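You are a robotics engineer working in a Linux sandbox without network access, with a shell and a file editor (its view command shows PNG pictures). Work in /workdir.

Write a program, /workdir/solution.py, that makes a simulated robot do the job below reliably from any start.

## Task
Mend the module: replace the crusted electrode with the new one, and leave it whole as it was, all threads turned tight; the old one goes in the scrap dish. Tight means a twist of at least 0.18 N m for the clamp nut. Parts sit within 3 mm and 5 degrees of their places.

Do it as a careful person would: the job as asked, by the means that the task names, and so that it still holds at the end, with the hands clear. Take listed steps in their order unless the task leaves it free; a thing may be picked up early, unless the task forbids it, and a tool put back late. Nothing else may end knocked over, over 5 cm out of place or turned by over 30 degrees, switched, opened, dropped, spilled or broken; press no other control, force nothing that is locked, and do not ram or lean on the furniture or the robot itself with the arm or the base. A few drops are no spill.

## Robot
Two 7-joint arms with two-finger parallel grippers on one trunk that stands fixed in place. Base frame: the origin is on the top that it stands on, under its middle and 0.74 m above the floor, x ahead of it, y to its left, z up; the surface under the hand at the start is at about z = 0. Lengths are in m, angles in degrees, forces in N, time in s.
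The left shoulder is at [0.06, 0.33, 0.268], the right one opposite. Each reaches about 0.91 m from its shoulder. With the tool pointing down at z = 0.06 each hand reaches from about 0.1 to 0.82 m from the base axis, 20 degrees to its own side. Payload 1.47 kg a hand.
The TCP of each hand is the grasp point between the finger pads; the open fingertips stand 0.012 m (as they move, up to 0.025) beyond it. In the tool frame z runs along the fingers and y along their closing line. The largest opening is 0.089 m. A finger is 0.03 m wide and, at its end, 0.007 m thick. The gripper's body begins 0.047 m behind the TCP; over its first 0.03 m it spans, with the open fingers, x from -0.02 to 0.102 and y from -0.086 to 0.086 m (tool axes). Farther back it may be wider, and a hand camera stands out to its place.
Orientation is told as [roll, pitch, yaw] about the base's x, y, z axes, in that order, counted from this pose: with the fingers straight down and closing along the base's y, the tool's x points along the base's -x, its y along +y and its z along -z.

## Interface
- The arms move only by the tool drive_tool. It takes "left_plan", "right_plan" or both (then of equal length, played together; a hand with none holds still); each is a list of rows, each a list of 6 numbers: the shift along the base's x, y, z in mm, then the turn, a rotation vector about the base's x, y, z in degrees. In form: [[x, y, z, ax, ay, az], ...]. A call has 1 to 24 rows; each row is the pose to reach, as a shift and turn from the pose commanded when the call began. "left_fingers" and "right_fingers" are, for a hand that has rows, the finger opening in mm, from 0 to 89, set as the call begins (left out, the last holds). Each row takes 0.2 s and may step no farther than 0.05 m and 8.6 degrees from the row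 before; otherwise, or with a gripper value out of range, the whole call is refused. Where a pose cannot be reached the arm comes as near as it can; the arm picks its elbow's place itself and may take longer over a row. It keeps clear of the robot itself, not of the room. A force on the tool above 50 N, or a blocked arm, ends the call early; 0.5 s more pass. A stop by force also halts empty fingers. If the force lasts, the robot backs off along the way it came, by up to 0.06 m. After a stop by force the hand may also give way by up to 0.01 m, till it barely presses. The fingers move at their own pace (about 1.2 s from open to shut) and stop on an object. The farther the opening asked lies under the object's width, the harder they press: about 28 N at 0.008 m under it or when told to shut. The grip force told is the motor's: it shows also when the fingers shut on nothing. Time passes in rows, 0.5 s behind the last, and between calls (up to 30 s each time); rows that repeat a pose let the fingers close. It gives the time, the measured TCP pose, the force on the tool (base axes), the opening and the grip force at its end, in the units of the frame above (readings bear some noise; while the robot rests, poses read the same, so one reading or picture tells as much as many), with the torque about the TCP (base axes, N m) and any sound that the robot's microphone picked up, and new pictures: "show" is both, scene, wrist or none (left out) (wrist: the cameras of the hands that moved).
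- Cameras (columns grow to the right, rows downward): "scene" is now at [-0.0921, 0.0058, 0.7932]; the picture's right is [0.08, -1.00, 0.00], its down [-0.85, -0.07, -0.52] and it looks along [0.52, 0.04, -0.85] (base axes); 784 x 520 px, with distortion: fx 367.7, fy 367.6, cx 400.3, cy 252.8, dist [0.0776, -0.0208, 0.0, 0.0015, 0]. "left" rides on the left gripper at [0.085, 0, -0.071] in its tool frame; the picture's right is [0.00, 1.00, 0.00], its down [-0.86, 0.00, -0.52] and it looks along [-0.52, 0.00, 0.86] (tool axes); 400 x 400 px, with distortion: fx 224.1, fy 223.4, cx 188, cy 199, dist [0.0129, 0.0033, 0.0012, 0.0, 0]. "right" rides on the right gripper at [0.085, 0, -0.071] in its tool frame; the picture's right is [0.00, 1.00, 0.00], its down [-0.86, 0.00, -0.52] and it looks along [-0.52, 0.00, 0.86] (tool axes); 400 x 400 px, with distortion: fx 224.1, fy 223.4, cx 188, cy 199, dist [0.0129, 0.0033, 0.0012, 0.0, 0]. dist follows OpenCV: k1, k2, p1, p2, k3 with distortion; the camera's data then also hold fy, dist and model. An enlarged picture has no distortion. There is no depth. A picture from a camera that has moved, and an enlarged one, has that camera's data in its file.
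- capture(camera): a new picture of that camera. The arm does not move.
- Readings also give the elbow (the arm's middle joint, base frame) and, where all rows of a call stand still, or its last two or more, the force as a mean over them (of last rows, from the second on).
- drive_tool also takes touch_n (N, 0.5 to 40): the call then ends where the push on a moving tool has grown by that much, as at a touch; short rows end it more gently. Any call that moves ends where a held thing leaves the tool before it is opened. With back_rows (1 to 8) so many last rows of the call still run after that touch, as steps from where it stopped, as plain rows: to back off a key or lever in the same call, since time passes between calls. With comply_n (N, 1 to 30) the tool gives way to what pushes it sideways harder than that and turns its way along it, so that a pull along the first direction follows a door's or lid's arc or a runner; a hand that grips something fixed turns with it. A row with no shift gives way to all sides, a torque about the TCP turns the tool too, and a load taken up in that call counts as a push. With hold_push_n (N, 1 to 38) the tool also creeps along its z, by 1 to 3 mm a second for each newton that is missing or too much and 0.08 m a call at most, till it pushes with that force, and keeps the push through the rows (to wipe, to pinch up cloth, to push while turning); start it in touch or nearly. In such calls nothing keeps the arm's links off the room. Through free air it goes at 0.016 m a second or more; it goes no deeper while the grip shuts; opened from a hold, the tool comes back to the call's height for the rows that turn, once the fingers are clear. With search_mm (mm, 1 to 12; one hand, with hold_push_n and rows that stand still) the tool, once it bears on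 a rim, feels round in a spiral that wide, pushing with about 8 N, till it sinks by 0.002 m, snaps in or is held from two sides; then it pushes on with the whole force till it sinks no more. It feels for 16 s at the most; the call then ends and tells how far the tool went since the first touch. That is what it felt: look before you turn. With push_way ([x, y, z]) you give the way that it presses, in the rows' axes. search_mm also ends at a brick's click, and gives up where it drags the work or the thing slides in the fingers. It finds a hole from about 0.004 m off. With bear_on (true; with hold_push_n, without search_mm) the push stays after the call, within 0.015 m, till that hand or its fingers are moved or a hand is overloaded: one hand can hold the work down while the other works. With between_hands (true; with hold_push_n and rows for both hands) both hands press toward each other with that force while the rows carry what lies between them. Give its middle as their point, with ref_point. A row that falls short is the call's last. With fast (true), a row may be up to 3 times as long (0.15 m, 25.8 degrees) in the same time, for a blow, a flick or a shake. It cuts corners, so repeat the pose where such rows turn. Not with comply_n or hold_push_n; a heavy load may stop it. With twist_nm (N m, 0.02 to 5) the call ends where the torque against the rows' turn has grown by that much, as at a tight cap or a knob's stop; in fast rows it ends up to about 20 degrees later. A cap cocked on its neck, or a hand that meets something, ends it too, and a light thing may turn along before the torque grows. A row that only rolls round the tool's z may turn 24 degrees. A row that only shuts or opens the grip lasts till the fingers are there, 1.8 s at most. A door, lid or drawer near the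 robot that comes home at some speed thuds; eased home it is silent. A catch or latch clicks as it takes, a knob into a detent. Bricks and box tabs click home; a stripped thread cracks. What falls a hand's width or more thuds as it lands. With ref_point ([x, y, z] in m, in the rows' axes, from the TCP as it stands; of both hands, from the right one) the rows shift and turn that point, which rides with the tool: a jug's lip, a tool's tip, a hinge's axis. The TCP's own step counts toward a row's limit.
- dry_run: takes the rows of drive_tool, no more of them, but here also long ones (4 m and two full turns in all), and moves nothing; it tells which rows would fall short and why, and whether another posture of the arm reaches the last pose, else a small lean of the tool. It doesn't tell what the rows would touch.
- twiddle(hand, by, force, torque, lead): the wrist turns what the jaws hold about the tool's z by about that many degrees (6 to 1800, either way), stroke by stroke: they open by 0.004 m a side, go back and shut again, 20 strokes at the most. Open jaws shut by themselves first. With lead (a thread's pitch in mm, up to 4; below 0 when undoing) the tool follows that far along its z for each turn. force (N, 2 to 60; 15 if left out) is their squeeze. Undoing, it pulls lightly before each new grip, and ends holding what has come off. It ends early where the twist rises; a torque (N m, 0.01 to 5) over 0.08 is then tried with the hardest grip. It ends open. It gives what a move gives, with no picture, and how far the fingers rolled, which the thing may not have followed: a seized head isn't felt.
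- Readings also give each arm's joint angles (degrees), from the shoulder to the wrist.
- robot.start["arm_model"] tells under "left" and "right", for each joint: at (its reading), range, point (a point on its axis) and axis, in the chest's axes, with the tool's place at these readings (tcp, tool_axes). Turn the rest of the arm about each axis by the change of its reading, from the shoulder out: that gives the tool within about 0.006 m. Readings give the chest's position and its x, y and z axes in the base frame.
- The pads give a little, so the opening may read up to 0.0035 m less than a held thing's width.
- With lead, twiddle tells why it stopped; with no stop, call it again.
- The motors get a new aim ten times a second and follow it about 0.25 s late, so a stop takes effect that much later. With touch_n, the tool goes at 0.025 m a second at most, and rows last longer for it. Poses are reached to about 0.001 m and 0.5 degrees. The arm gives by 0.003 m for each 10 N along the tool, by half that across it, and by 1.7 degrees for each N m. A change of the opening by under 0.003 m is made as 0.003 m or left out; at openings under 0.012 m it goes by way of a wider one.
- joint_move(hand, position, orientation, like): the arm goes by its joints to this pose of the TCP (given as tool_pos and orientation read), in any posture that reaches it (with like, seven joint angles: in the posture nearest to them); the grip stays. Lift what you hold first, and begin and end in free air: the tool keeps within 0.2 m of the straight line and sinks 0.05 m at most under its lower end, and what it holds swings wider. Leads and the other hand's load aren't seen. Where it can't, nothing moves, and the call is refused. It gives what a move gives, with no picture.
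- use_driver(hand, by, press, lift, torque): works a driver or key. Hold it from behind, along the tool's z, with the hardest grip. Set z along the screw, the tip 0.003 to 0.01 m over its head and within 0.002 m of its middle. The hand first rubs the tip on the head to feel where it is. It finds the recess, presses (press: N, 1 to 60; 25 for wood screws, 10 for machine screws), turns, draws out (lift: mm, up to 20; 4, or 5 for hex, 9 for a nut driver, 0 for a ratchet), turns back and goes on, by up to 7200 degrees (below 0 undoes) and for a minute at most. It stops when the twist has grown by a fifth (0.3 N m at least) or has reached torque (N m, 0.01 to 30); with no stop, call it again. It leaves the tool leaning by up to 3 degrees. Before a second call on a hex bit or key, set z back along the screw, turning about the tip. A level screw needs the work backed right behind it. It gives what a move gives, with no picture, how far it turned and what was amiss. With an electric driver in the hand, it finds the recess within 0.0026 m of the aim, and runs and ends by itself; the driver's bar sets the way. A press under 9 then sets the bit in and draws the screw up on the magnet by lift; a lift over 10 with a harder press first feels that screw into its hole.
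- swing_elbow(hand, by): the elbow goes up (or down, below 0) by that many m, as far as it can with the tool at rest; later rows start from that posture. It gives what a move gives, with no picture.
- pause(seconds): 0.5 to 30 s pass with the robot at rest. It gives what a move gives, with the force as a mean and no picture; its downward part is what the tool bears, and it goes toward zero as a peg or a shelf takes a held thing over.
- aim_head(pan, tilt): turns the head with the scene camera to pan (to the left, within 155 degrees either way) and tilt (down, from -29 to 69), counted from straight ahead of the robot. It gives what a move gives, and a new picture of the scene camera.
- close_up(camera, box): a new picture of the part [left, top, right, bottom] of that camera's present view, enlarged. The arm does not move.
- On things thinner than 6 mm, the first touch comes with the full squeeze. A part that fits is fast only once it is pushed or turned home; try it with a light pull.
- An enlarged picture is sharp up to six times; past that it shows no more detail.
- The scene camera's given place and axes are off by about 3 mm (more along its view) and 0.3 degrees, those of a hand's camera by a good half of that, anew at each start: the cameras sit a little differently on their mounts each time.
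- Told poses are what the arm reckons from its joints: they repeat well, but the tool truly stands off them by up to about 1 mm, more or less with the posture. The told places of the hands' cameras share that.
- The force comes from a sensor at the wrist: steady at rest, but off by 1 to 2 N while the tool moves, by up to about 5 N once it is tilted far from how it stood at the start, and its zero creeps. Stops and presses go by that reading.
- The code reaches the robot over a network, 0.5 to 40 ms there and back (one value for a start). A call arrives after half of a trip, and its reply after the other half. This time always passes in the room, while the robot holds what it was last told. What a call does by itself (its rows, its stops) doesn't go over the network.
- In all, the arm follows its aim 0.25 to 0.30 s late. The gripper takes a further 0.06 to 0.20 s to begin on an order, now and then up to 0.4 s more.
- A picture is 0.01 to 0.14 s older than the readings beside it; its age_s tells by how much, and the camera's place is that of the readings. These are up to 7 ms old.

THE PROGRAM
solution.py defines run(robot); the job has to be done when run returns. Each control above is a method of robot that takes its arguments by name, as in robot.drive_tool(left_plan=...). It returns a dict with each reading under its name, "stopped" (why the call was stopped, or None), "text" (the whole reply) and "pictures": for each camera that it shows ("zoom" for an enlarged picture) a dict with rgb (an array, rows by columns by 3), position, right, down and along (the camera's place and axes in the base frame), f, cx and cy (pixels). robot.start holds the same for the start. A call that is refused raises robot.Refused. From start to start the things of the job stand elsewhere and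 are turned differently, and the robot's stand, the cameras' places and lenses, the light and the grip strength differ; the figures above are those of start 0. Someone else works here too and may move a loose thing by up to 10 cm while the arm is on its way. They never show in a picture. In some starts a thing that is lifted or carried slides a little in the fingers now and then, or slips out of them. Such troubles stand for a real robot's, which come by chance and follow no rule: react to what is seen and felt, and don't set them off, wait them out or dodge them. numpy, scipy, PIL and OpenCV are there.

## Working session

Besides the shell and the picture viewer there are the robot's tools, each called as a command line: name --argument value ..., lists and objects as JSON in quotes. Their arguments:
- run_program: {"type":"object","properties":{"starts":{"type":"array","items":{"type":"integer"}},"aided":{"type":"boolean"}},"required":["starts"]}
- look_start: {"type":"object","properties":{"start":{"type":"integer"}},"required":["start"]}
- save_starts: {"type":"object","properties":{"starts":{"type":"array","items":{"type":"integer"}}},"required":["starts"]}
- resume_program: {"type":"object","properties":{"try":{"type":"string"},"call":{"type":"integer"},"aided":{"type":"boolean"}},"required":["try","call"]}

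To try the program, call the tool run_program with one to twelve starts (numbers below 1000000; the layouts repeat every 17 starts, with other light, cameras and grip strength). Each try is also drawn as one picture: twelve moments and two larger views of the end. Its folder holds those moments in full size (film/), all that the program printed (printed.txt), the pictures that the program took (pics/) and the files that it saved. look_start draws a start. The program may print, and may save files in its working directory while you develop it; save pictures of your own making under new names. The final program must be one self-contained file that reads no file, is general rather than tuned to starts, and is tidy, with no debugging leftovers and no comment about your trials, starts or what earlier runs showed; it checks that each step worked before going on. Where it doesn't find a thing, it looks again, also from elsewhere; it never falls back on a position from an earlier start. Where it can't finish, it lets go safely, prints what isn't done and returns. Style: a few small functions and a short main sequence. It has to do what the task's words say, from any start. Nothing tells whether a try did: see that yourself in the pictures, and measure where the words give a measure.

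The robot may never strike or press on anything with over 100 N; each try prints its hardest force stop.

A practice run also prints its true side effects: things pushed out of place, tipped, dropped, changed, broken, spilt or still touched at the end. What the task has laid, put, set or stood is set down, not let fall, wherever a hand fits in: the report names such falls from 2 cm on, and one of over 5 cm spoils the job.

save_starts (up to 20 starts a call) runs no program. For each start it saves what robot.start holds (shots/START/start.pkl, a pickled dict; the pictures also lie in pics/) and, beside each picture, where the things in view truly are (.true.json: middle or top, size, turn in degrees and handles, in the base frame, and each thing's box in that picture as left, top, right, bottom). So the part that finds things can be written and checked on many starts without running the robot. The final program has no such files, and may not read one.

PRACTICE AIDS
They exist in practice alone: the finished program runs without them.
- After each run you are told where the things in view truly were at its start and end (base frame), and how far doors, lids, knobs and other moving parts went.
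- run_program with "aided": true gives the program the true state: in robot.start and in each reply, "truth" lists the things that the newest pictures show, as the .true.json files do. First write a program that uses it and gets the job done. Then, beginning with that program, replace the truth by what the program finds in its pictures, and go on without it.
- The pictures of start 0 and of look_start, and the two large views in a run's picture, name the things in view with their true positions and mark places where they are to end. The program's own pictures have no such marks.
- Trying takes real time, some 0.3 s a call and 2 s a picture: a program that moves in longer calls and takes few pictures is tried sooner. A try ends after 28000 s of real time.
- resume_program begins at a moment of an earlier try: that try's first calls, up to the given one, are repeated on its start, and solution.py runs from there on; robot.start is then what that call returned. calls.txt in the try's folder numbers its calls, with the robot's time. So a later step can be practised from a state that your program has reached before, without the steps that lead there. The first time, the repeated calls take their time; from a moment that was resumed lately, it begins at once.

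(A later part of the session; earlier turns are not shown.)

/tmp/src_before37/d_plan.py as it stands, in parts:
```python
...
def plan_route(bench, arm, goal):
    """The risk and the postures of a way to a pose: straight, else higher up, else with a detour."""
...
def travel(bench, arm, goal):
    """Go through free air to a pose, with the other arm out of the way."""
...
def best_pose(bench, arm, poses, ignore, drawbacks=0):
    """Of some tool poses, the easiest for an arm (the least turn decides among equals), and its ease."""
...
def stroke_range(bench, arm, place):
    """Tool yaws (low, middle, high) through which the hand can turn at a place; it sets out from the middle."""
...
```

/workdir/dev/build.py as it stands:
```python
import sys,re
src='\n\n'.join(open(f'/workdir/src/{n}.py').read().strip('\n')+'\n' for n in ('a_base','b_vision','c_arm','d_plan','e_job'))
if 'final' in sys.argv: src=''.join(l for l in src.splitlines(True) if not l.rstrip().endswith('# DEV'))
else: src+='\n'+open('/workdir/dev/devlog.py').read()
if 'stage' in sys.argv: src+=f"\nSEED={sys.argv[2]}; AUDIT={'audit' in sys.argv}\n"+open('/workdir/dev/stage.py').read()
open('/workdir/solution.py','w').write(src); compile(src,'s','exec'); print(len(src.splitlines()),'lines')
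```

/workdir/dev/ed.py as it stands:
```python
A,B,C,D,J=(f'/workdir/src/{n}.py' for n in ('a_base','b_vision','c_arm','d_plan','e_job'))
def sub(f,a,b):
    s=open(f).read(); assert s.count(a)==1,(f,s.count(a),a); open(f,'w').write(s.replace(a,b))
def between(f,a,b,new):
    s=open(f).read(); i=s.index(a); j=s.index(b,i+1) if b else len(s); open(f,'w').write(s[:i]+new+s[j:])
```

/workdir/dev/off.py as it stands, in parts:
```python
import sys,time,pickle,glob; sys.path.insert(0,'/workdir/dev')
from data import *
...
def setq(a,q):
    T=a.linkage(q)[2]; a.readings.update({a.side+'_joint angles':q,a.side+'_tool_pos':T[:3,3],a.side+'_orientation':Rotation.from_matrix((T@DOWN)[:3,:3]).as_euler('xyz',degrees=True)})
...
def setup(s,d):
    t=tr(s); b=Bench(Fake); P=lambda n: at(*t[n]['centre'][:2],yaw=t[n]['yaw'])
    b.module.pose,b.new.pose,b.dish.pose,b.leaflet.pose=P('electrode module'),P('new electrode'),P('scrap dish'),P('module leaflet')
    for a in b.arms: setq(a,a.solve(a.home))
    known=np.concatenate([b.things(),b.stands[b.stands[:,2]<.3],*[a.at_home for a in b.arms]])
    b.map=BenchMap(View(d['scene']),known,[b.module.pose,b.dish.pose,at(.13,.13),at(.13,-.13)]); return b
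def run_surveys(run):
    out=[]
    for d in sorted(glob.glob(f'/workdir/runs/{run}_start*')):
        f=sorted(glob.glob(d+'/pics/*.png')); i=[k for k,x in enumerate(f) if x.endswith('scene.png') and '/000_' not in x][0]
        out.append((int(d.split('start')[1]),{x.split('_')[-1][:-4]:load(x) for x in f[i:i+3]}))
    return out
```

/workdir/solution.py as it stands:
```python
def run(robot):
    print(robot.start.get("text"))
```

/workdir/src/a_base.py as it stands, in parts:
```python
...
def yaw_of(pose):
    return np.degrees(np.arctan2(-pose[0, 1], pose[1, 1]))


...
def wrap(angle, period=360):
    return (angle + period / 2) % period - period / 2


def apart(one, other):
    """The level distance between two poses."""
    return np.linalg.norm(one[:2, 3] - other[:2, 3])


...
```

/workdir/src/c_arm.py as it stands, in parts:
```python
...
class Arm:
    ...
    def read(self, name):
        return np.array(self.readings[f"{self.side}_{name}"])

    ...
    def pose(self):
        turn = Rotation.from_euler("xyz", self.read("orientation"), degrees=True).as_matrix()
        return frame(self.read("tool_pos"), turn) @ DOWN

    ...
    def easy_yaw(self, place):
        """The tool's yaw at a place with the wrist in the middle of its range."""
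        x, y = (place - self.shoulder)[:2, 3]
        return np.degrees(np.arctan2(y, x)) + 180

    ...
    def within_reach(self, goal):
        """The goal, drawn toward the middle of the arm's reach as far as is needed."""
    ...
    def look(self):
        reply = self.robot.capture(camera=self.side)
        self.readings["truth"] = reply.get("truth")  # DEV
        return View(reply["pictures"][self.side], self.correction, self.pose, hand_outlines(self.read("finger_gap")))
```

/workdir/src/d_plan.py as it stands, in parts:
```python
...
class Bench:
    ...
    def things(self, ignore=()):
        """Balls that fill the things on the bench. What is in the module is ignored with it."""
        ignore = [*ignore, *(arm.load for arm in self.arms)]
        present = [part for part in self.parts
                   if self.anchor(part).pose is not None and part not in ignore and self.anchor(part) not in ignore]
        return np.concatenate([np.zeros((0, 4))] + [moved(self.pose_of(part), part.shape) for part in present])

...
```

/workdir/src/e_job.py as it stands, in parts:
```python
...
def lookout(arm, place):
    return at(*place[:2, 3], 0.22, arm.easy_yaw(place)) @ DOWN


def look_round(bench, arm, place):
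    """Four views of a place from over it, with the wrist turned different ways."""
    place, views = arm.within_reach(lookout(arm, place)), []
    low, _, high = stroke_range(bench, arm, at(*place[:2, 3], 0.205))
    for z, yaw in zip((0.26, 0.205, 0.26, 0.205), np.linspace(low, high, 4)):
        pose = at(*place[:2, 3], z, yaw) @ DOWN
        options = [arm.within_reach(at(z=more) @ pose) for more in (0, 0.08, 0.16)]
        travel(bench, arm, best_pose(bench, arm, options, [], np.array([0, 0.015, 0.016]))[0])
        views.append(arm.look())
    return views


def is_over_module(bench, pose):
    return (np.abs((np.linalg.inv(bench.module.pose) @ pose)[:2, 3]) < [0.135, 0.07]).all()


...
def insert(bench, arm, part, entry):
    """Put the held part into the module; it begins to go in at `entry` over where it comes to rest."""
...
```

```bash
cd /workdir; cat > /tmp/e5.py <<'E'
import sys; sys.path.insert(0,'/workdir/dev')
from ed import *
between(J,'''def look_round(''','''def is_over_module''','''def look_round(bench, arm, place):
    """Four views of a place from over it, no higher than the wrist needs to turn different ways."""
    def yaws_at(spot):
        return stroke_range(bench, arm, spot)[::2]

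    spots = [arm.within_reach(at(z=more) @ lookout(arm, place)) for more in (0, 0.08, 0.16)]
    spot, views = max(spots, key=lambda spot: min(np.ptp(yaws_at(spot)), 90)), []
    for z, yaw in zip((0.055, 0, 0.055, 0), np.linspace(*yaws_at(spot), 4)):
        options = [arm.within_reach(at(z=z + more) @ at(*spot[:3, 3], yaw) @ DOWN) for more in (0, 0.08)]
        travel(bench, arm, best_pose(bench, arm, options, [], np.array([0, 0.015]))[0])
        views.append(arm.look())
    return views


''')
sub(J,'''    return at(*place[:2, 3], 0.22, arm.easy_yaw(place)) @ DOWN''','''    return at(*place[:2, 3], 0.205, arm.easy_yaw(place)) @ DOWN''')
E
cp src/e_job.py /tmp/e_job_old.py; python3 /tmp/e5.py; cat dev/s2.py | head -40; cat > dev/lr.py <<'E'
"""look_round offline: spread of the views over the module and random places"""
from off import *
import off
S={}
for run in ('037','036','028','034'):
    for s,d in run_surveys(run): S.setdefault(s%17,(s,d))
print(sorted(S))
old={}; exec(open('/tmp/e_job_old.py').read().split('def look_round')[1].split('def is_over_module')[0].join(['def look_round_old','']),off.__dict__)
for k in sorted(S):
    if len(sys.argv)>1 and str(k) not in sys.argv: continue
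    s,d=S[k]; b=setup(s,d); out=[]
    for place in (b.module.pose,b.leaflet.pose@at(0,-.16),b.leaflet.pose@at(.25,-.15),b.new.pose):
        arm=min(b.arms,key=lambda a:apart(a.shoulder,place)); 
        for f in (off.look_round_old,look_round):
            P=[]; R=[]
            def trav(bench,a,goal):
                r,route=plan_route(bench,a,goal); R.append(r); P.append(goal); setq(a,route[-1])
            off.travel=trav; arm.look=lambda:None; setq(arm,arm.rest)
            try:
                f(b,arm,place); y=[yaw_of(p) for p in P]
                out.append('%3.0f z%.2f d%.2f r%2.0f'%(sum(abs(wrap(a-c)) for a,c in zip(y,y[1:])),np.mean([p[2,3] for p in P]),np.mean([apart(p,place) for p in P]),max(R)))
            except Setback as e: out.append(str(e))
        out.append('|')
    print(k,*out,flush=True)
E
cd dev; (python3 lr.py 0 1 2 3 4 5 6 7 8 > /tmp/a.txt 2>&1 &); python3 lr.py 9 10 11 12 13 14 15 16 > /tmp/b.txt 2>&1; sleep 15; cat /tmp/a.txt /tmp/b.txt
```

```text
"""offline: whole sequence on all layouts"""
from off import *
S={s%17:(s,d) for r in ('020','022','021','027') for s,d in run_surveys(r)}
Arm.swing=setq
def trav(b,a,T):
    o=b.other(a); setq(o,o.rest); r,route=plan_route(b,a,T); setq(a,route[-1]); return f'<{r:.1f}/{len(route)}>' if r>.3 else ''
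def grab(b,a,p,any_way=False):
    T,e=best_grip(b,a,p,any_way); R=trav(b,a,hover(a,T)); setq(a,a.solve(T)); p.pose=b.pose_of(p); a.load,a.hold=p,hold_of(p,p.pose,T); p.seated=False
    return f' {R}{p.name[:3]}'+(f'({e:.3f})' if e<.015 else '')+(f'[{a.side[0]} lean {tilt_of(T@DOWN):.0f}]' if any_way else '')
def go(b,a,place):
    goal=place@np.linalg.inv(a.hold); w=low_way(b,a,goal); top=w and max((x@a.hold)[2,3] for x in w)
    R=''
    if not w: setq(a,a.solve(hover(a,a.pose))); R=trav(b,a,hover(a,goal))
    q=a.solve(goal); setq(a,q); p=a.load; p.pose=place; a.load=None; setq(a,a.solve(hover(a,goal)))
    return f':{len(w)}/{top*1000:.0f}' if w else ':HIGH'+R
def parkit(b,a,t): return go(b,a,free_place(b,a,t,a.load,a.hold)[0])
def handy(b,a,p):
    s=''
    for _ in range(4):
        if a is b.worker if p.seated else best_grip(b,a,p)[1]>.008: return s
        h=b.worker if p.seated else max(b.arms,key=lambda e:best_grip(b,e,p,True)[1]+.003*(e is a)); s+=grab(b,h,p,not p.seated)+parkit(b,h,a)
    return s+' UNHANDY'
for L in map(int,sys.argv[1:]) if sys.argv[1:] else range(17):
    t0=time.time(); b=setup(*S[L]); me=[merit(b,a) for a in b.arms]; w=b.worker=b.arms[np.argmax(me)]
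    line=f'{L:2d} {w.side:5s} {me[0]:.3f} {me[1]:.3f}'
    try:
        for p in (b.cover,*b.nuts,b.bar): line+=grab(b,w,p)+parkit(b,w,w)
        a=max(b.arms,key=lambda e:ease_in_dish(b,e)+.025*(e is w)); line+=handy(b,a,b.old)+grab(b,a,b.old)
        T,e=best_pose(b,a,[b.dish.pose@at(x,0,.004,y)@np.linalg.inv(a.hold) for x in (0,.012,-.012) for y in range(0,360,45)],[b.dish]); line+=go(b,a,T@a.hold)+(f'(dish {e:.3f})' if e<.015 else '')+' |'
        for n in b.nuts: n.seat[2,3]=NUT_FREE
        for p in (b.new,b.bar,*b.nuts,b.cover):
            line+=handy(b,w,p)+grab(b,w,p)
            T,e=best_pose(b,w,[b.module.pose@p.seat@at(yaw=y)@np.linalg.inv(w.hold) for y in (range(0,360,30) if p.round else (0,180) if p is b.new else (0,))],[b.module])
            line+=go(b,w,T@w.hold)+(f'(seat {e:.3f})' if e<.015 else ''); p.seated=True
    except Setback as x: line+=' !! '+str(x)
    print(line,'%.0fs'%(time.time()-t0),flush=True)
[0, 1, 2, 3, 4, 5, 6, 7, 8, 9, 10, 11, 12, 13, 14, 15, 16]
0 260 z0.23 d0.00 r 0 260 z0.23 d0.00 r 0 | 260 z0.23 d0.00 r 0 260 z0.23 d0.00 r 0 | 260 z0.23 d0.00 r 0 260 z0.23 d0.00 r 0 | 260 z0.23 d0.04 r 0 260 z0.23 d0.04 r 0 |
1 260 z0.23 d0.00 r 0 260 z0.23 d0.00 r 0 | 260 z0.23 d0.00 r 0 260 z0.23 d0.00 r 0 | 260 z0.23 d0.00 r 0 260 z0.23 d0.00 r 0 | 260 z0.23 d0.00 r 0 260 z0.23 d0.00 r 0 |
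2 260 z0.23 d0.00 r 0 260 z0.23 d0.00 r 0 | 260 z0.23 d0.00 r 0 260 z0.23 d0.00 r 0 | 260 z0.23 d0.00 r 0 260 z0.23 d0.00 r 0 | 260 z0.23 d0.00 r 0 260 z0.23 d0.00 r 0 |
3 260 z0.23 d0.00 r 0 260 z0.23 d0.00 r 0 | 260 z0.23 d0.00 r 0 260 z0.23 d0.00 r 0 | 260 z0.23 d0.00 r 0 260 z0.23 d0.00 r 0 | 260 z0.23 d0.04 r 0 260 z0.23 d0.04 r 0 |
4 260 z0.23 d0.00 r 0 260 z0.23 d0.00 r 0 | 260 z0.23 d0.00 r 0 260 z0.23 d0.00 r 0 | 260 z0.23 d0.00 r 0 260 z0.23 d0.00 r 0 |   0 z0.39 d0.00 r 5   0 z0.31 d0.00 r19 |
5 260 z0.23 d0.00 r 0 260 z0.23 d0.00 r 0 | 260 z0.23 d0.00 r 0 260 z0.23 d0.00 r 0 | 170 z0.23 d0.00 r 0 170 z0.23 d0.00 r 0 | 200 z0.23 d0.00 r 0 200 z0.23 d0.00 r 0 |
6 260 z0.23 d0.00 r 0 260 z0.23 d0.00 r 0 | 260 z0.23 d0.00 r 0 260 z0.23 d0.00 r 0 |   0 z0.31 d0.00 r90   0 z0.23 d0.00 r108 | 260 z0.23 d0.00 r 0 260 z0.23 d0.00 r 0 |
7 260 z0.23 d0.00 r 0 260 z0.23 d0.00 r 0 | 260 z0.23 d0.00 r 0 260 z0.23 d0.00 r 0 | 260 z0.23 d0.00 r 0 260 z0.23 d0.00 r 0 | 260 z0.23 d0.02 r 0 260 z0.23 d0.02 r 0 |
8 260 z0.23 d0.00 r 0 260 z0.23 d0.00 r 0 | 260 z0.23 d0.00 r 0 260 z0.23 d0.00 r 0 | 260 z0.23 d0.00 r 0 260 z0.23 d0.00 r 0 | 260 z0.23 d0.00 r 0 260 z0.23 d0.00 r 0 |
[0, 1, 2, 3, 4, 5, 6, 7, 8, 9, 10, 11, 12, 13, 14, 15, 16]
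9 260 z0.23 d0.00 r 0 260 z0.23 d0.00 r 0 | 260 z0.23 d0.00 r 0 260 z0.23 d0.00 r 0 | 260 z0.23 d0.00 r 0 260 z0.23 d0.00 r 0 |   0 z0.39 d0.00 r22   0 z0.31 d0.00 r46 |
10 140 z0.23 d0.00 r 2 140 z0.23 d0.00 r 2 | 260 z0.23 d0.00 r 0 260 z0.23 d0.00 r 0 | 260 z0.23 d0.00 r 0 260 z0.23 d0.00 r 0 | 118 z0.23 d0.00 r 2 118 z0.23 d0.00 r 2 |
11 260 z0.23 d0.00 r 0 260 z0.23 d0.00 r 0 | 260 z0.23 d0.00 r 0 260 z0.23 d0.00 r 0 | 260 z0.23 d0.00 r 0 260 z0.23 d0.00 r 0 |   0 z0.39 d0.00 r 0 130 z0.31 d0.00 r 3 |
12 260 z0.23 d0.00 r 0 260 z0.23 d0.00 r 0 | 260 z0.23 d0.00 r 0 260 z0.23 d0.00 r 0 | 260 z0.23 d0.00 r 0 260 z0.23 d0.00 r 0 |   0 z0.39 d0.00 r508   0 z0.27 d0.00 r551 |
13 260 z0.23 d0.00 r 0 260 z0.23 d0.00 r 0 | 260 z0.23 d0.00 r 0 260 z0.23 d0.00 r 0 | 260 z0.23 d0.00 r 0 260 z0.23 d0.00 r 0 | 260 z0.23 d0.14 r 0 260 z0.23 d0.14 r 0 |
14 260 z0.23 d0.00 r 0 260 z0.23 d0.00 r 0 | 260 z0.23 d0.00 r 0 260 z0.23 d0.00 r 0 | 190 z0.23 d0.00 r 0 190 z0.23 d0.00 r 0 | 260 z0.23 d0.16 r 0 260 z0.23 d0.16 r 0 |
15 260 z0.23 d0.00 r 0 260 z0.23 d0.00 r 0 | 260 z0.23 d0.00 r 0 260 z0.23 d0.00 r 0 | 260 z0.23 d0.00 r 0 260 z0.23 d0.00 r 0 | 260 z0.23 d0.00 r 0 260 z0.23 d0.00 r 0 |
16 260 z0.23 d0.00 r 0 260 z0.23 d0.00 r 0 | 260 z0.23 d0.00 r 0 260 z0.23 d0.00 r 0 | 260 z0.23 d0.00 r 0 260 z0.23 d0.00 r 0 | 250 z0.23 d0.00 r 0 250 z0.23 d0.00 r 0 |
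```

```bash
cd /workdir; cat > /tmp/e6.py <<'E'
import sys; sys.path.insert(0,'/workdir/dev')
from ed import *
between(J,'''def look_round(''','''def is_over_module''','''def look_round(bench, arm, place):
    """Four views of a place from over it, with the wrist turned different ways; from higher up if it is cramped."""
    def heights(pose):
        return [arm.within_reach(at(z=more) @ pose) for more in (0, 0.08, 0.16)]

    ranges = [(stroke_range(bench, arm, spot), spot) for spot in heights(lookout(arm, place))]
    ((low, _, high), spot), views = max(ranges, key=lambda entry: min(np.ptp(entry[0]), 90)), []
    for z, yaw in zip((0.055, 0, 0.055, 0), np.linspace(low, high, 4)):
        options = heights(at(z=z) @ at(*spot[:3, 3], yaw) @ DOWN)
        travel(bench, arm, best_pose(bench, arm, options, [], np.array([0, 0.015, 0.016]))[0])
        views.append(arm.look())
    return views


''')
sub(D,'''        ignore = [*ignore, *(arm.load for arm in self.arms)]
''','''        dropped = [part for part in self.parts if part.lost and not part.seated and part.seat is not None]
        ignore = [*ignore, *dropped, *(arm.load for arm in self.arms)]
''')
E
python3 /tmp/e6.py; cd dev; python3 lr.py 4 10 11; cd ..; python3 dev/build.py
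```

```text
[0, 1, 2, 3, 4, 5, 6, 7, 8, 9, 10, 11, 12, 13, 14, 15, 16]
4 260 z0.23 d0.00 r 0 260 z0.23 d0.00 r 0 | 260 z0.23 d0.00 r 0 260 z0.23 d0.00 r 0 | 260 z0.23 d0.00 r 0 260 z0.23 d0.00 r 0 |   0 z0.39 d0.00 r 5   0 z0.39 d0.00 r 5 |
10 140 z0.23 d0.00 r 2 140 z0.23 d0.00 r 2 | 260 z0.23 d0.00 r 0 260 z0.23 d0.00 r 0 | 260 z0.23 d0.00 r 0 260 z0.23 d0.00 r 0 | 118 z0.23 d0.00 r 2 118 z0.23 d0.00 r 2 |
11 260 z0.23 d0.00 r 0 260 z0.23 d0.00 r 0 | 260 z0.23 d0.00 r 0 260 z0.23 d0.00 r 0 | 260 z0.23 d0.00 r 0 260 z0.23 d0.00 r 0 |   0 z0.39 d0.00 r 0 130 z0.39 d0.00 r 0 |
1666 lines
```

run_program --starts '[641,642,643,644,645,652,648,656,646,647,649,650]' --aided true

```text
start 641: the program ran to its end; ended at 895 s after 488 calls; force stops 0; side effects: none; picture: runs/041_start641/film.png
truly, at the start (base frame, m): electrode module middle [0.171, -0.092, 0.061], turned -88.0 degrees; sodium electrode middle [0.169, -0.036, 0.076], turned -88.0 degrees; new electrode middle [0.182, 0.113, 0.023], turned 97.0 degrees; chloride electrode middle [0.171, -0.092, 0.076], turned -88.0 degrees; calcium electrode middle [0.172, -0.12, 0.076], turned -88.0 degrees; reference electrode middle [0.173, -0.148, 0.076], turned -88.0 degrees; clamp bar middle [0.171, -0.092, 0.105], turned -88.0 degrees; clamp nut middle [0.168, -0.004, 0.119], turned -88.0 degrees; clamp nut middle [0.174, -0.18, 0.119], turned -88.0 degrees; electrode cover middle [0.171, -0.092, 0.1], turned -88.0 degrees; crusted electrode middle [0.17, -0.064, 0.076], turned -88.0 degrees; dish top [0.289, -0.304, 0.004], turned 137.0 degrees; module leaflet middle [0.548, -0.325, 0.133], turned -70.0 degrees; scrap dish middle [0.289, -0.304, 0.013], turned 137.0 degrees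; black electrode plate middle [0.34, -0.777, 0.038], turned -90.0 degrees
truly, at the end (base frame, m): electrode module middle [0.171, -0.094, 0.061], turned -88.0 degrees; sodium electrode middle [0.169, -0.038, 0.076], turned -88.0 degrees; new electrode middle [0.17, -0.066, 0.076], turned 91.0 degrees; chloride electrode middle [0.171, -0.093, 0.076], turned -88.0 degrees; calcium electrode middle [0.172, -0.121, 0.076], turned -88.0 degrees; reference electrode middle [0.172, -0.149, 0.076], turned -88.0 degrees; clamp bar middle [0.171, -0.093, 0.105], turned -88.0 degrees; clamp nut middle [0.168, -0.006, 0.119], turned 80.0 degrees; clamp nut middle [0.173, -0.181, 0.119], turned -155.0 degrees; electrode cover middle [0.171, -0.094, 0.1], turned -88.0 degrees; crusted electrode middle [0.298, -0.314, 0.027], turned -88.0 degrees; dish top [0.29, -0.304, 0.004], turned 137.0 degrees; module leaflet middle [0.548, -0.325, 0.133], turned -70.0 degrees; scrap dish middle [0.29, -0.304, 0.013], turned 137.0 degrees

start 642: the program ran to its end; ended at 939 s after 511 calls; force stops 0; side effects: none; picture: runs/041_start642/film.png
truly, at the start (base frame, m): electrode module middle [0.534, 0.06, 0.061], turned 168.0 degrees; sodium electrode middle [0.589, 0.048, 0.076], turned 168.0 degrees; new electrode middle [0.854, 0.133, 0.023], turned 51.0 degrees; chloride electrode middle [0.534, 0.06, 0.076], turned 168.0 degrees; calcium electrode middle [0.507, 0.066, 0.076], turned 168.0 degrees; reference electrode middle [0.479, 0.072, 0.076], turned 168.0 degrees; clamp bar middle [0.534, 0.06, 0.105], turned 168.0 degrees; clamp nut middle [0.62, 0.041, 0.119], turned 168.0 degrees; clamp nut middle [0.448, 0.079, 0.119], turned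 168.0 degrees; electrode cover middle [0.534, 0.06, 0.1], turned 168.0 degrees; crusted electrode middle [0.561, 0.054, 0.076], turned 168.0 degrees; dish top [0.282, 0.16, 0.004], turned -94.0 degrees; scrap dish middle [0.282, 0.16, 0.013], turned -94.0 degrees; module leaflet middle [0.574, -0.183, 0.133], turned 177.0 degrees
truly, at the end (base frame, m): electrode module middle [0.533, 0.061, 0.061], turned 168.0 degrees; sodium electrode middle [0.587, 0.049, 0.076], turned 168.0 degrees; new electrode middle [0.56, 0.055, 0.076], turned 168.0 degrees; chloride electrode middle [0.533, 0.061, 0.076], turned 168.0 degrees; calcium electrode middle [0.505, 0.067, 0.076], turned 168.0 degrees; reference electrode middle [0.478, 0.073, 0.076], turned 168.0 degrees; clamp bar middle [0.533, 0.061, 0.105], turned 167.0 degrees; clamp nut middle [0.619, 0.042, 0.119], turned 20.0 degrees; clamp nut middle [0.447, 0.08, 0.119], turned -11.0 degrees; electrode cover middle [0.533, 0.061, 0.1], turned 168.0 degrees; crusted electrode middle [0.281, 0.159, 0.027], turned 176.0 degrees; dish top [0.283, 0.159, 0.004], turned -94.0 degrees; module leaflet middle [0.574, -0.183, 0.133], turned 177.0 degrees

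start 643: the program ran to its end; ended at 930 s after 509 calls; force stops 0; side effects: none; picture: runs/041_start643/film.png
truly, at the start (base frame, m): electrode module middle [0.475, 0.149, 0.061], turned -156.0 degrees; sodium electrode middle [0.526, 0.172, 0.076], turned -156.0 degrees; new electrode middle [0.849, -0.05, 0.023], turned -171.0 degrees; chloride electrode middle [0.475, 0.149, 0.076], turned -156.0 degrees; calcium electrode middle [0.45, 0.137, 0.076], turned -156.0 degrees; reference electrode middle [0.424, 0.126, 0.076], turned -156.0 degrees; clamp bar middle [0.475, 0.149, 0.105], turned -156.0 degrees; clamp nut middle [0.555, 0.185, 0.119], turned -156.0 degrees; clamp nut middle [0.395, 0.113, 0.119], turned -156.0 degrees; electrode cover middle [0.475, 0.149, 0.1], turned -156.0 degrees; crusted electrode middle [0.501, 0.16, 0.076], turned -156.0 degrees; dish top [0.161, 0.047, 0.004], turned 174.0 degrees; module leaflet middle [0.445, -0.264, 0.133], turned -162.0 degrees; scrap dish middle [0.161, 0.047, 0.013], turned 174.0 degrees
truly, at the end (base frame, m): electrode module middle [0.474, 0.15, 0.061], turned -155.0 degrees; sodium electrode middle [0.525, 0.173, 0.076], turned -155.0 degrees; new electrode middle [0.5, 0.162, 0.076], turned -155.0 degrees; chloride electrode middle [0.474, 0.15, 0.076], turned -155.0 degrees; calcium electrode middle [0.448, 0.138, 0.076], turned -155.0 degrees; reference electrode middle [0.423, 0.127, 0.076], turned -155.0 degrees; clamp bar middle [0.474, 0.15, 0.105], turned -156.0 degrees; clamp nut middle [0.554, 0.186, 0.119], turned -133.0 degrees; clamp nut middle [0.394, 0.113, 0.119], turned 11.0 degrees; electrode cover middle [0.474, 0.15, 0.1], turned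 -155.0 degrees; crusted electrode middle [0.161, 0.045, 0.027], turned -141.0 degrees; dish top [0.162, 0.046, 0.004], turned 174.0 degrees; module leaflet middle [0.445, -0.264, 0.133], turned -162.0 degrees

start 644: the program ran to its end; ended at 845 s after 472 calls; force stops 0; side effects: none; picture: runs/041_start644/film.png
truly, at the start (base frame, m): electrode module middle [0.416, 0.22, 0.061], turned -91.0 degrees; sodium electrode middle [0.417, 0.276, 0.076], turned -91.0 degrees; new electrode middle [0.481, 0.434, 0.023], turned 67.0 degrees; chloride electrode middle [0.416, 0.22, 0.076], turned -91.0 degrees; calcium electrode middle [0.416, 0.192, 0.076], turned -91.0 degrees; reference electrode middle [0.415, 0.164, 0.076], turned -91.0 degrees; clamp bar middle [0.416, 0.22, 0.105], turned -91.0 degrees; clamp nut middle [0.418, 0.308, 0.119], turned -91.0 degrees; clamp nut middle [0.415, 0.132, 0.119], turned -91.0 degrees; electrode cover middle [0.416, 0.22, 0.1], turned -91.0 degrees; crusted electrode middle [0.417, 0.248, 0.076], turned -91.0 degrees; dish top [0.16, -0.024, 0.004], turned -154.0 degrees; module leaflet middle [0.498, -0.061, 0.133], turned -138.0 degrees; scrap dish middle [0.16, -0.024, 0.013], turned -154.0 degrees
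truly, at the end (base frame, m): electrode module middle [0.415, 0.22, 0.061], turned -91.0 degrees; sodium electrode middle [0.416, 0.276, 0.076], turned -90.0 degrees; new electrode middle [0.415, 0.249, 0.076], turned 89.0 degrees; chloride electrode middle [0.415, 0.22, 0.076], turned -91.0 degrees; calcium electrode middle [0.415, 0.192, 0.076], turned -91.0 degrees; reference electrode middle [0.414, 0.164, 0.076], turned -91.0 degrees; clamp bar middle [0.415, 0.22, 0.105], turned -91.0 degrees; clamp nut middle [0.417, 0.308, 0.119], turned 46.0 degrees; clamp nut middle [0.414, 0.132, 0.119], turned 70.0 degrees; electrode cover middle [0.415, 0.22, 0.1], turned -91.0 degrees; crusted electrode middle [0.16, -0.023, 0.027], turned -109.0 degrees; dish top [0.16, -0.025, 0.004], turned -154.0 degrees

start 645: the program ran to its end; ended at 917 s after 516 calls; force stops 0; side effects: none; picture: runs/041_start645/film.png
truly, at the start (base frame, m): electrode module middle [0.463, -0.09, 0.061], turned 8.0 degrees; sodium electrode middle [0.407, -0.097, 0.076], turned 8.0 degrees; new electrode middle [0.116, -0.159, 0.023], turned -14.0 degrees; chloride electrode middle [0.463, -0.09, 0.076], turned 8.0 degrees; calcium electrode middle [0.491, -0.086, 0.076], turned 8.0 degrees; reference electrode middle [0.518, -0.082, 0.076], turned 8.0 degrees; clamp bar middle [0.463, -0.09, 0.105], turned 8.0 degrees; clamp nut middle [0.376, -0.102, 0.119], turned 8.0 degrees; clamp nut middle [0.55, -0.078, 0.119], turned 8.0 degrees; electrode cover middle [0.463, -0.09, 0.1], turned 8.0 degrees; crusted electrode middle [0.435, -0.094, 0.076], turned 8.0 degrees; dish top [0.677, 0.073, 0.004], turned -32.0 degrees; module leaflet middle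 [0.343, 0.15, 0.133], turned 13.0 degrees; scrap dish middle [0.677, 0.073, 0.013], turned -32.0 degrees
truly, at the end (base frame, m): electrode module middle [0.463, -0.09, 0.061], turned 8.0 degrees; sodium electrode middle [0.407, -0.098, 0.076], turned 8.0 degrees; new electrode middle [0.435, -0.094, 0.076], turned -172.0 degrees; chloride electrode middle [0.463, -0.09, 0.076], turned 8.0 degrees; calcium electrode middle [0.491, -0.087, 0.076], turned 8.0 degrees; reference electrode middle [0.518, -0.083, 0.076], turned 8.0 degrees; clamp bar middle [0.464, -0.09, 0.105], turned 8.0 degrees; clamp nut middle [0.376, -0.102, 0.119], turned 45.0 degrees; clamp nut middle [0.55, -0.078, 0.119], turned 79.0 degrees; electrode cover middle [0.463, -0.09, 0.1], turned 8.0 degrees; crusted electrode middle [0.672, 0.071, 0.027], turned 13.0 degrees; dish top [0.677, 0.073, 0.004], turned -32.0 degrees; module leaflet middle [0.343, 0.15, 0.133], turned 13.0 degrees

start 652: the program ran to its end; ended at 884 s after 475 calls; force stops 0; side effects: none; picture: runs/041_start652/film.png
truly, at the start (base frame, m): electrode module middle [0.361, 0.211, 0.061], turned -120.0 degrees; sodium electrode middle [0.388, 0.259, 0.076], turned -120.0 degrees; new electrode middle [0.534, 0.314, 0.023], turned 70.0 degrees; chloride electrode middle [0.361, 0.211, 0.076], turned -120.0 degrees; calcium electrode middle [0.347, 0.187, 0.076], turned -120.0 degrees; reference electrode middle [0.333, 0.162, 0.076], turned -120.0 degrees; clamp bar middle [0.361, 0.211, 0.105], turned -120.0 degrees; clamp nut middle [0.404, 0.287, 0.119], turned -120.0 degrees; clamp nut middle [0.317, 0.134, 0.119], turned -120.0 degrees; electrode cover middle [0.361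, 0.211, 0.1], turned -120.0 degrees; crusted electrode middle [0.374, 0.235, 0.076], turned -120.0 degrees; dish top [0.201, -0.086, 0.004], turned -136.0 degrees; module leaflet middle [0.502, -0.035, 0.133], turned -131.0 degrees; scrap dish middle [0.201, -0.086, 0.013], turned -136.0 degrees
truly, at the end (base frame, m): electrode module middle [0.361, 0.211, 0.061], turned -120.0 degrees; sodium electrode middle [0.388, 0.26, 0.076], turned -120.0 degrees; new electrode middle [0.374, 0.235, 0.076], turned 60.0 degrees; chloride electrode middle [0.36, 0.211, 0.076], turned -120.0 degrees; calcium electrode middle [0.347, 0.187, 0.076], turned -120.0 degrees; reference electrode middle [0.333, 0.162, 0.076], turned -120.0 degrees; clamp bar middle [0.36, 0.21, 0.105], turned -119.0 degrees; clamp nut middle [0.404, 0.287, 0.119], turned -8.0 degrees; clamp nut middle [0.317, 0.134, 0.119], turned 59.0 degrees; electrode cover middle [0.361, 0.211, 0.1], turned -120.0 degrees; crusted electrode middle [0.2, -0.087, 0.027], turned -138.0 degrees; dish top [0.201, -0.087, 0.004], turned -136.0 degrees

start 648: the program ran to its end; ended at 835 s after 474 calls; force stops 0; side effects: none; picture: runs/041_start648/film.png
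truly, at the start (base frame, m): electrode module middle [0.342, 0.414, 0.061], turned 166.0 degrees; sodium electrode middle [0.396, 0.4, 0.076], turned 166.0 degrees; new electrode middle [0.518, 0.438, 0.023], turned -36.0 degrees; chloride electrode middle [0.342, 0.414, 0.076], turned 166.0 degrees; calcium electrode middle [0.314, 0.421, 0.076], turned 166.0 degrees; reference electrode middle [0.287, 0.427, 0.076], turned 166.0 degrees; clamp bar middle [0.342, 0.414, 0.105], turned 166.0 degrees; clamp nut middle [0.427, 0.392, 0.119], turned 166.0 degrees; clamp nut middle [0.256, 0.435, 0.119], turned 166.0 degrees; electrode cover middle [0.342, 0.414, 0.1], turned 166.0 degrees; crusted electrode middle [0.369, 0.407, 0.076], turned 166.0 degrees; dish top [0.259, 0.161, 0.004], turned -178.0 degrees; module leaflet middle [0.521, 0.004, 0.133], turned -138.0 degrees; scrap dish middle [0.259, 0.161, 0.013], turned -178.0 degrees
truly, at the end (base frame, m): electrode module middle [0.34, 0.413, 0.061], turned 166.0 degrees; sodium electrode middle [0.394, 0.399, 0.076], turned 166.0 degrees; new electrode middle [0.368, 0.406, 0.076], turned -14.0 degrees; chloride electrode middle [0.34, 0.413, 0.076], turned 166.0 degrees; calcium electrode middle [0.313, 0.419, 0.076], turned 166.0 degrees; reference electrode middle [0.286, 0.426, 0.076], turned 166.0 degrees; clamp bar middle [0.341, 0.413, 0.105], turned 166.0 degrees; clamp nut middle [0.425, 0.391, 0.119], turned -19.0 degrees; clamp nut middle [0.255, 0.434, 0.119], turned -47.0 degrees; electrode cover middle [0.34, 0.413, 0.1], turned 166.0 degrees; crusted electrode middle [0.27, 0.16, 0.027], turned -178.0 degrees; dish top [0.259, 0.16, 0.004], turned -178.0 degrees

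start 656: the program ran to its end; ended at 1242 s after 659 calls; force stops 0; side effects: none; picture: runs/041_start656/film.png
truly, at the start (base frame, m): electrode module middle [0.237, 0.072, 0.061], turned -127.0 degrees; sodium electrode middle [0.27, 0.117, 0.076], turned -127.0 degrees; new electrode middle [0.01, -0.149, 0.023], turned 4.0 degrees; chloride electrode middle [0.237, 0.072, 0.076], turned -127.0 degrees; calcium electrode middle [0.22, 0.049, 0.076], turned -127.0 degrees; reference electrode middle [0.204, 0.027, 0.076], turned -127.0 degrees; clamp bar middle [0.237, 0.072, 0.105], turned -127.0 degrees; clamp nut middle [0.29, 0.142, 0.119], turned -127.0 degrees; clamp nut middle [0.185, 0.001, 0.119], turned -127.0 degrees; electrode cover middle [0.237, 0.072, 0.1], turned -127.0 degrees; crusted electrode middle [0.254, 0.094, 0.076], turned -127.0 degrees; dish top [0.221, -0.215, 0.004], turned -85.0 degrees; module leaflet middle [0.512, -0.109, 0.133], turned -93.0 degrees; scrap dish middle [0.221, -0.215, 0.013], turned -85.0 degrees
truly, at the end (base frame, m): electrode module middle [0.237, 0.072, 0.061], turned -126.0 degrees; sodium electrode middle [0.27, 0.118, 0.076], turned -126.0 degrees; new electrode middle [0.253, 0.095, 0.076], turned 54.0 degrees; chloride electrode middle [0.237, 0.072, 0.076], turned -126.0 degrees; calcium electrode middle [0.22, 0.05, 0.076], turned -126.0 degrees; reference electrode middle [0.204, 0.027, 0.076], turned -126.0 degrees; clamp bar middle [0.236, 0.072, 0.105], turned -126.0 degrees; clamp nut middle [0.289, 0.143, 0.119], turned -108.0 degrees; clamp nut middle [0.185, 0.001, 0.119], turned -52.0 degrees; electrode cover middle [0.237, 0.072, 0.1], turned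 -126.0 degrees; crusted electrode middle [0.22, -0.218, 0.027], turned -129.0 degrees; dish top [0.221, -0.215, 0.004], turned -85.0 degrees; module leaflet middle [0.516, -0.11, 0.133], turned -93.0 degrees
  62.1 SETBACK the cover slipped out of the fingers
 376.1 SETBACK the bar slipped out of the fingers
 465.3 SETBACK joint_move was refused: it found no way there; nothing moved
 465.3 SETBACK joint_move was refused: it found no way there; nothing moved
 706.6 SETBACK the left hand touched something on its way down
 730.9 SETBACK the nut is upside down
 851.8 SETBACK the nut has moved

start 646: the program ran to its end; ended at 923 s after 513 calls; force stops 0; side effects: none; picture: runs/041_start646/film.png
truly, at the start (base frame, m): electrode module middle [0.478, -0.039, 0.061], turned 167.0 degrees; sodium electrode middle [0.533, -0.051, 0.076], turned 167.0 degrees; new electrode middle [0.732, 0.093, 0.023], turned -27.0 degrees; chloride electrode middle [0.478, -0.039, 0.076], turned 167.0 degrees; calcium electrode middle [0.451, -0.033, 0.076], turned 167.0 degrees; reference electrode middle [0.424, -0.027, 0.076], turned 167.0 degrees; clamp bar middle [0.478, -0.039, 0.105], turned 167.0 degrees; clamp nut middle [0.564, -0.058, 0.119], turned 167.0 degrees; clamp nut middle [0.392, -0.02, 0.119], turned 167.0 degrees; electrode cover middle [0.478, -0.039, 0.1], turned 167.0 degrees; crusted electrode middle [0.506, -0.045, 0.076], turned 167.0 degrees; dish top [0.226, -0.074, 0.004], turned 142.0 degrees; module leaflet middle [0.558, -0.283, 0.133], turned -166.0 degrees; scrap dish middle [0.226, -0.074, 0.013], turned 142.0 degrees
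truly, at the end (base frame, m): electrode module middle [0.478, -0.038, 0.061], turned 167.0 degrees; sodium electrode middle [0.532, -0.05, 0.076], turned 168.0 degrees; new electrode middle [0.505, -0.044, 0.076], turned -13.0 degrees; chloride electrode middle [0.478, -0.038, 0.076], turned 167.0 degrees; calcium electrode middle [0.45, -0.032, 0.076], turned 167.0 degrees; reference electrode middle [0.423, -0.026, 0.076], turned 167.0 degrees; clamp bar middle [0.477, -0.038, 0.105], turned 168.0 degrees; clamp nut middle [0.563, -0.057, 0.119], turned -72.0 degrees; clamp nut middle [0.392, -0.019, 0.119], turned 6.0 degrees; electrode cover middle [0.478, -0.038, 0.1], turned 167.0 degrees; crusted electrode middle [0.225, -0.075, 0.027], turned -173.0 degrees; dish top [0.226, -0.075, 0.004], turned 142.0 degrees; module leaflet middle [0.558, -0.283, 0.133], turned -166.0 degrees
 689.5 SETBACK the fingers missed the nut

start 647: the program ran to its end; ended at 888 s after 517 calls; force stops 0; side effects: none; picture: runs/041_start647/film.png
truly, at the start (base frame, m): electrode module middle [0.6, -0.156, 0.061], turned 110.0 degrees; sodium electrode middle [0.62, -0.208, 0.076], turned 110.0 degrees; new electrode middle [0.609, -0.346, 0.023], turned 44.0 degrees; chloride electrode middle [0.6, -0.156, 0.076], turned 110.0 degrees; calcium electrode middle [0.591, -0.129, 0.076], turned 110.0 degrees; reference electrode middle [0.581, -0.103, 0.076], turned 110.0 degrees; clamp bar middle [0.6, -0.155, 0.105], turned 110.0 degrees; clamp nut middle [0.631, -0.238, 0.119], turned 110.0 degrees; clamp nut middle [0.57, -0.073, 0.119], turned 110.0 degrees; electrode cover middle [0.6, -0.156, 0.1], turned 110.0 degrees; crusted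 electrode middle [0.61, -0.182, 0.076], turned 110.0 degrees; dish top [0.556, 0.083, 0.004], turned -12.0 degrees; module leaflet middle [0.416, -0.205, 0.133], turned 92.0 degrees; scrap dish middle [0.556, 0.083, 0.013], turned -12.0 degrees
truly, at the end (base frame, m): electrode module middle [0.601, -0.156, 0.061], turned 110.0 degrees; sodium electrode middle [0.62, -0.208, 0.076], turned 110.0 degrees; new electrode middle [0.61, -0.182, 0.076], turned 111.0 degrees; chloride electrode middle [0.601, -0.156, 0.076], turned 110.0 degrees; calcium electrode middle [0.591, -0.129, 0.076], turned 110.0 degrees; reference electrode middle [0.581, -0.103, 0.076], turned 110.0 degrees; clamp bar middle [0.601, -0.156, 0.105], turned 110.0 degrees; clamp nut middle [0.631, -0.238, 0.119], turned -96.0 degrees; clamp nut middle [0.57, -0.073, 0.119], turned -98.0 degrees; electrode cover middle [0.601, -0.156, 0.1], turned 110.0 degrees; crusted electrode middle [0.557, 0.081, 0.027], turned 124.0 degrees; dish top [0.556, 0.083, 0.004], turned -12.0 degrees; module leaflet middle [0.416, -0.205, 0.133], turned 92.0 degrees
 660.1 SETBACK the nut has moved

start 649: the program ran to its end; ended at 928 s after 500 calls; force stops 0; side effects: none; picture: runs/041_start649/film.png
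truly, at the start (base frame, m): electrode module middle [0.585, -0.004, 0.061], turned 148.0 degrees; sodium electrode middle [0.632, -0.034, 0.076], turned 148.0 degrees; new electrode middle [0.745, 0.125, 0.023], turned -98.0 degrees; chloride electrode middle [0.585, -0.004, 0.076], turned 148.0 degrees; calcium electrode middle [0.561, 0.011, 0.076], turned 148.0 degrees; reference electrode middle [0.538, 0.026, 0.076], turned 148.0 degrees; clamp bar middle [0.585, -0.004, 0.105], turned 148.0 degrees; clamp nut middle [0.659, -0.051, 0.119], turned 148.0 degrees; clamp nut middle [0.51, 0.043, 0.119], turned 148.0 degrees; electrode cover middle [0.585, -0.004, 0.1], turned 148.0 degrees; crusted electrode middle [0.608, -0.019, 0.076], turned 148.0 degrees; dish top [0.295, 0.094, 0.004], turned -69.0 degrees; module leaflet middle [0.546, -0.279, 0.133], turned -169.0 degrees; scrap dish middle [0.295, 0.094, 0.013], turned -69.0 degrees
truly, at the end (base frame, m): electrode module middle [0.584, -0.004, 0.061], turned 148.0 degrees; sodium electrode middle [0.631, -0.034, 0.076], turned 148.0 degrees; new electrode middle [0.608, -0.019, 0.076], turned -31.0 degrees; chloride electrode middle [0.584, -0.005, 0.076], turned 148.0 degrees; calcium electrode middle [0.56, 0.01, 0.076], turned 148.0 degrees; reference electrode middle [0.537, 0.025, 0.076], turned 148.0 degrees; clamp bar middle [0.585, -0.005, 0.105], turned 148.0 degrees; clamp nut middle [0.659, -0.051, 0.119], turned -40.0 degrees; clamp nut middle [0.509, 0.042, 0.119], turned -57.0 degrees; electrode cover middle [0.584, -0.004, 0.1], turned 148.0 degrees; crusted electrode middle [0.296, 0.094, 0.027], turned 156.0 degrees; dish top [0.295, 0.095, 0.004], turned -69.0 degrees; module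 leaflet middle [0.546, -0.279, 0.133], turned -169.0 degrees

start 650: the program ran to its end; ended at 949 s after 530 calls; force stops 0; side effects: none; picture: runs/041_start650/film.png
truly, at the start (base frame, m): electrode module middle [0.209, 0.074, 0.061], turned -142.0 degrees; sodium electrode middle [0.253, 0.108, 0.076], turned -142.0 degrees; new electrode middle [0.189, 0.37, 0.023], turned -36.0 degrees; chloride electrode middle [0.209, 0.074, 0.076], turned -142.0 degrees; calcium electrode middle [0.187, 0.057, 0.076], turned -142.0 degrees; reference electrode middle [0.164, 0.04, 0.076], turned -142.0 degrees; clamp bar middle [0.209, 0.074, 0.105], turned -142.0 degrees; clamp nut middle [0.279, 0.128, 0.119], turned -142.0 degrees; clamp nut middle [0.139, 0.02, 0.119], turned -142.0 degrees; electrode cover middle [0.209, 0.074, 0.1], turned -142.0 degrees; crusted electrode middle [0.231, 0.091, 0.076], turned -142.0 degrees; dish top [0.202, -0.192, 0.004], turned -83.0 degrees; module leaflet middle [0.497, 0.09, 0.133], turned -82.0 degrees
truly, at the end (base frame, m): electrode module middle [0.209, 0.075, 0.061], turned -142.0 degrees; sodium electrode middle [0.253, 0.109, 0.076], turned -142.0 degrees; new electrode middle [0.23, 0.092, 0.076], turned 38.0 degrees; chloride electrode middle [0.209, 0.074, 0.076], turned -142.0 degrees; calcium electrode middle [0.187, 0.057, 0.076], turned -142.0 degrees; reference electrode middle [0.165, 0.04, 0.076], turned -142.0 degrees; clamp bar middle [0.209, 0.075, 0.105], turned -142.0 degrees; clamp nut middle [0.278, 0.128, 0.119], turned -108.0 degrees; clamp nut middle [0.139, 0.021, 0.119], turned -22.0 degrees; electrode cover middle [0.209, 0.075, 0.1], turned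 -142.0 degrees; crusted electrode middle [0.203, -0.19, 0.027], turned -83.0 degrees; dish top [0.202, -0.192, 0.004], turned -83.0 degrees; module leaflet middle [0.497, 0.09, 0.133], turned -82.0 degrees; black electrode plate middle [0.29, -0.427, 0.038], turned -90.0 degrees
```

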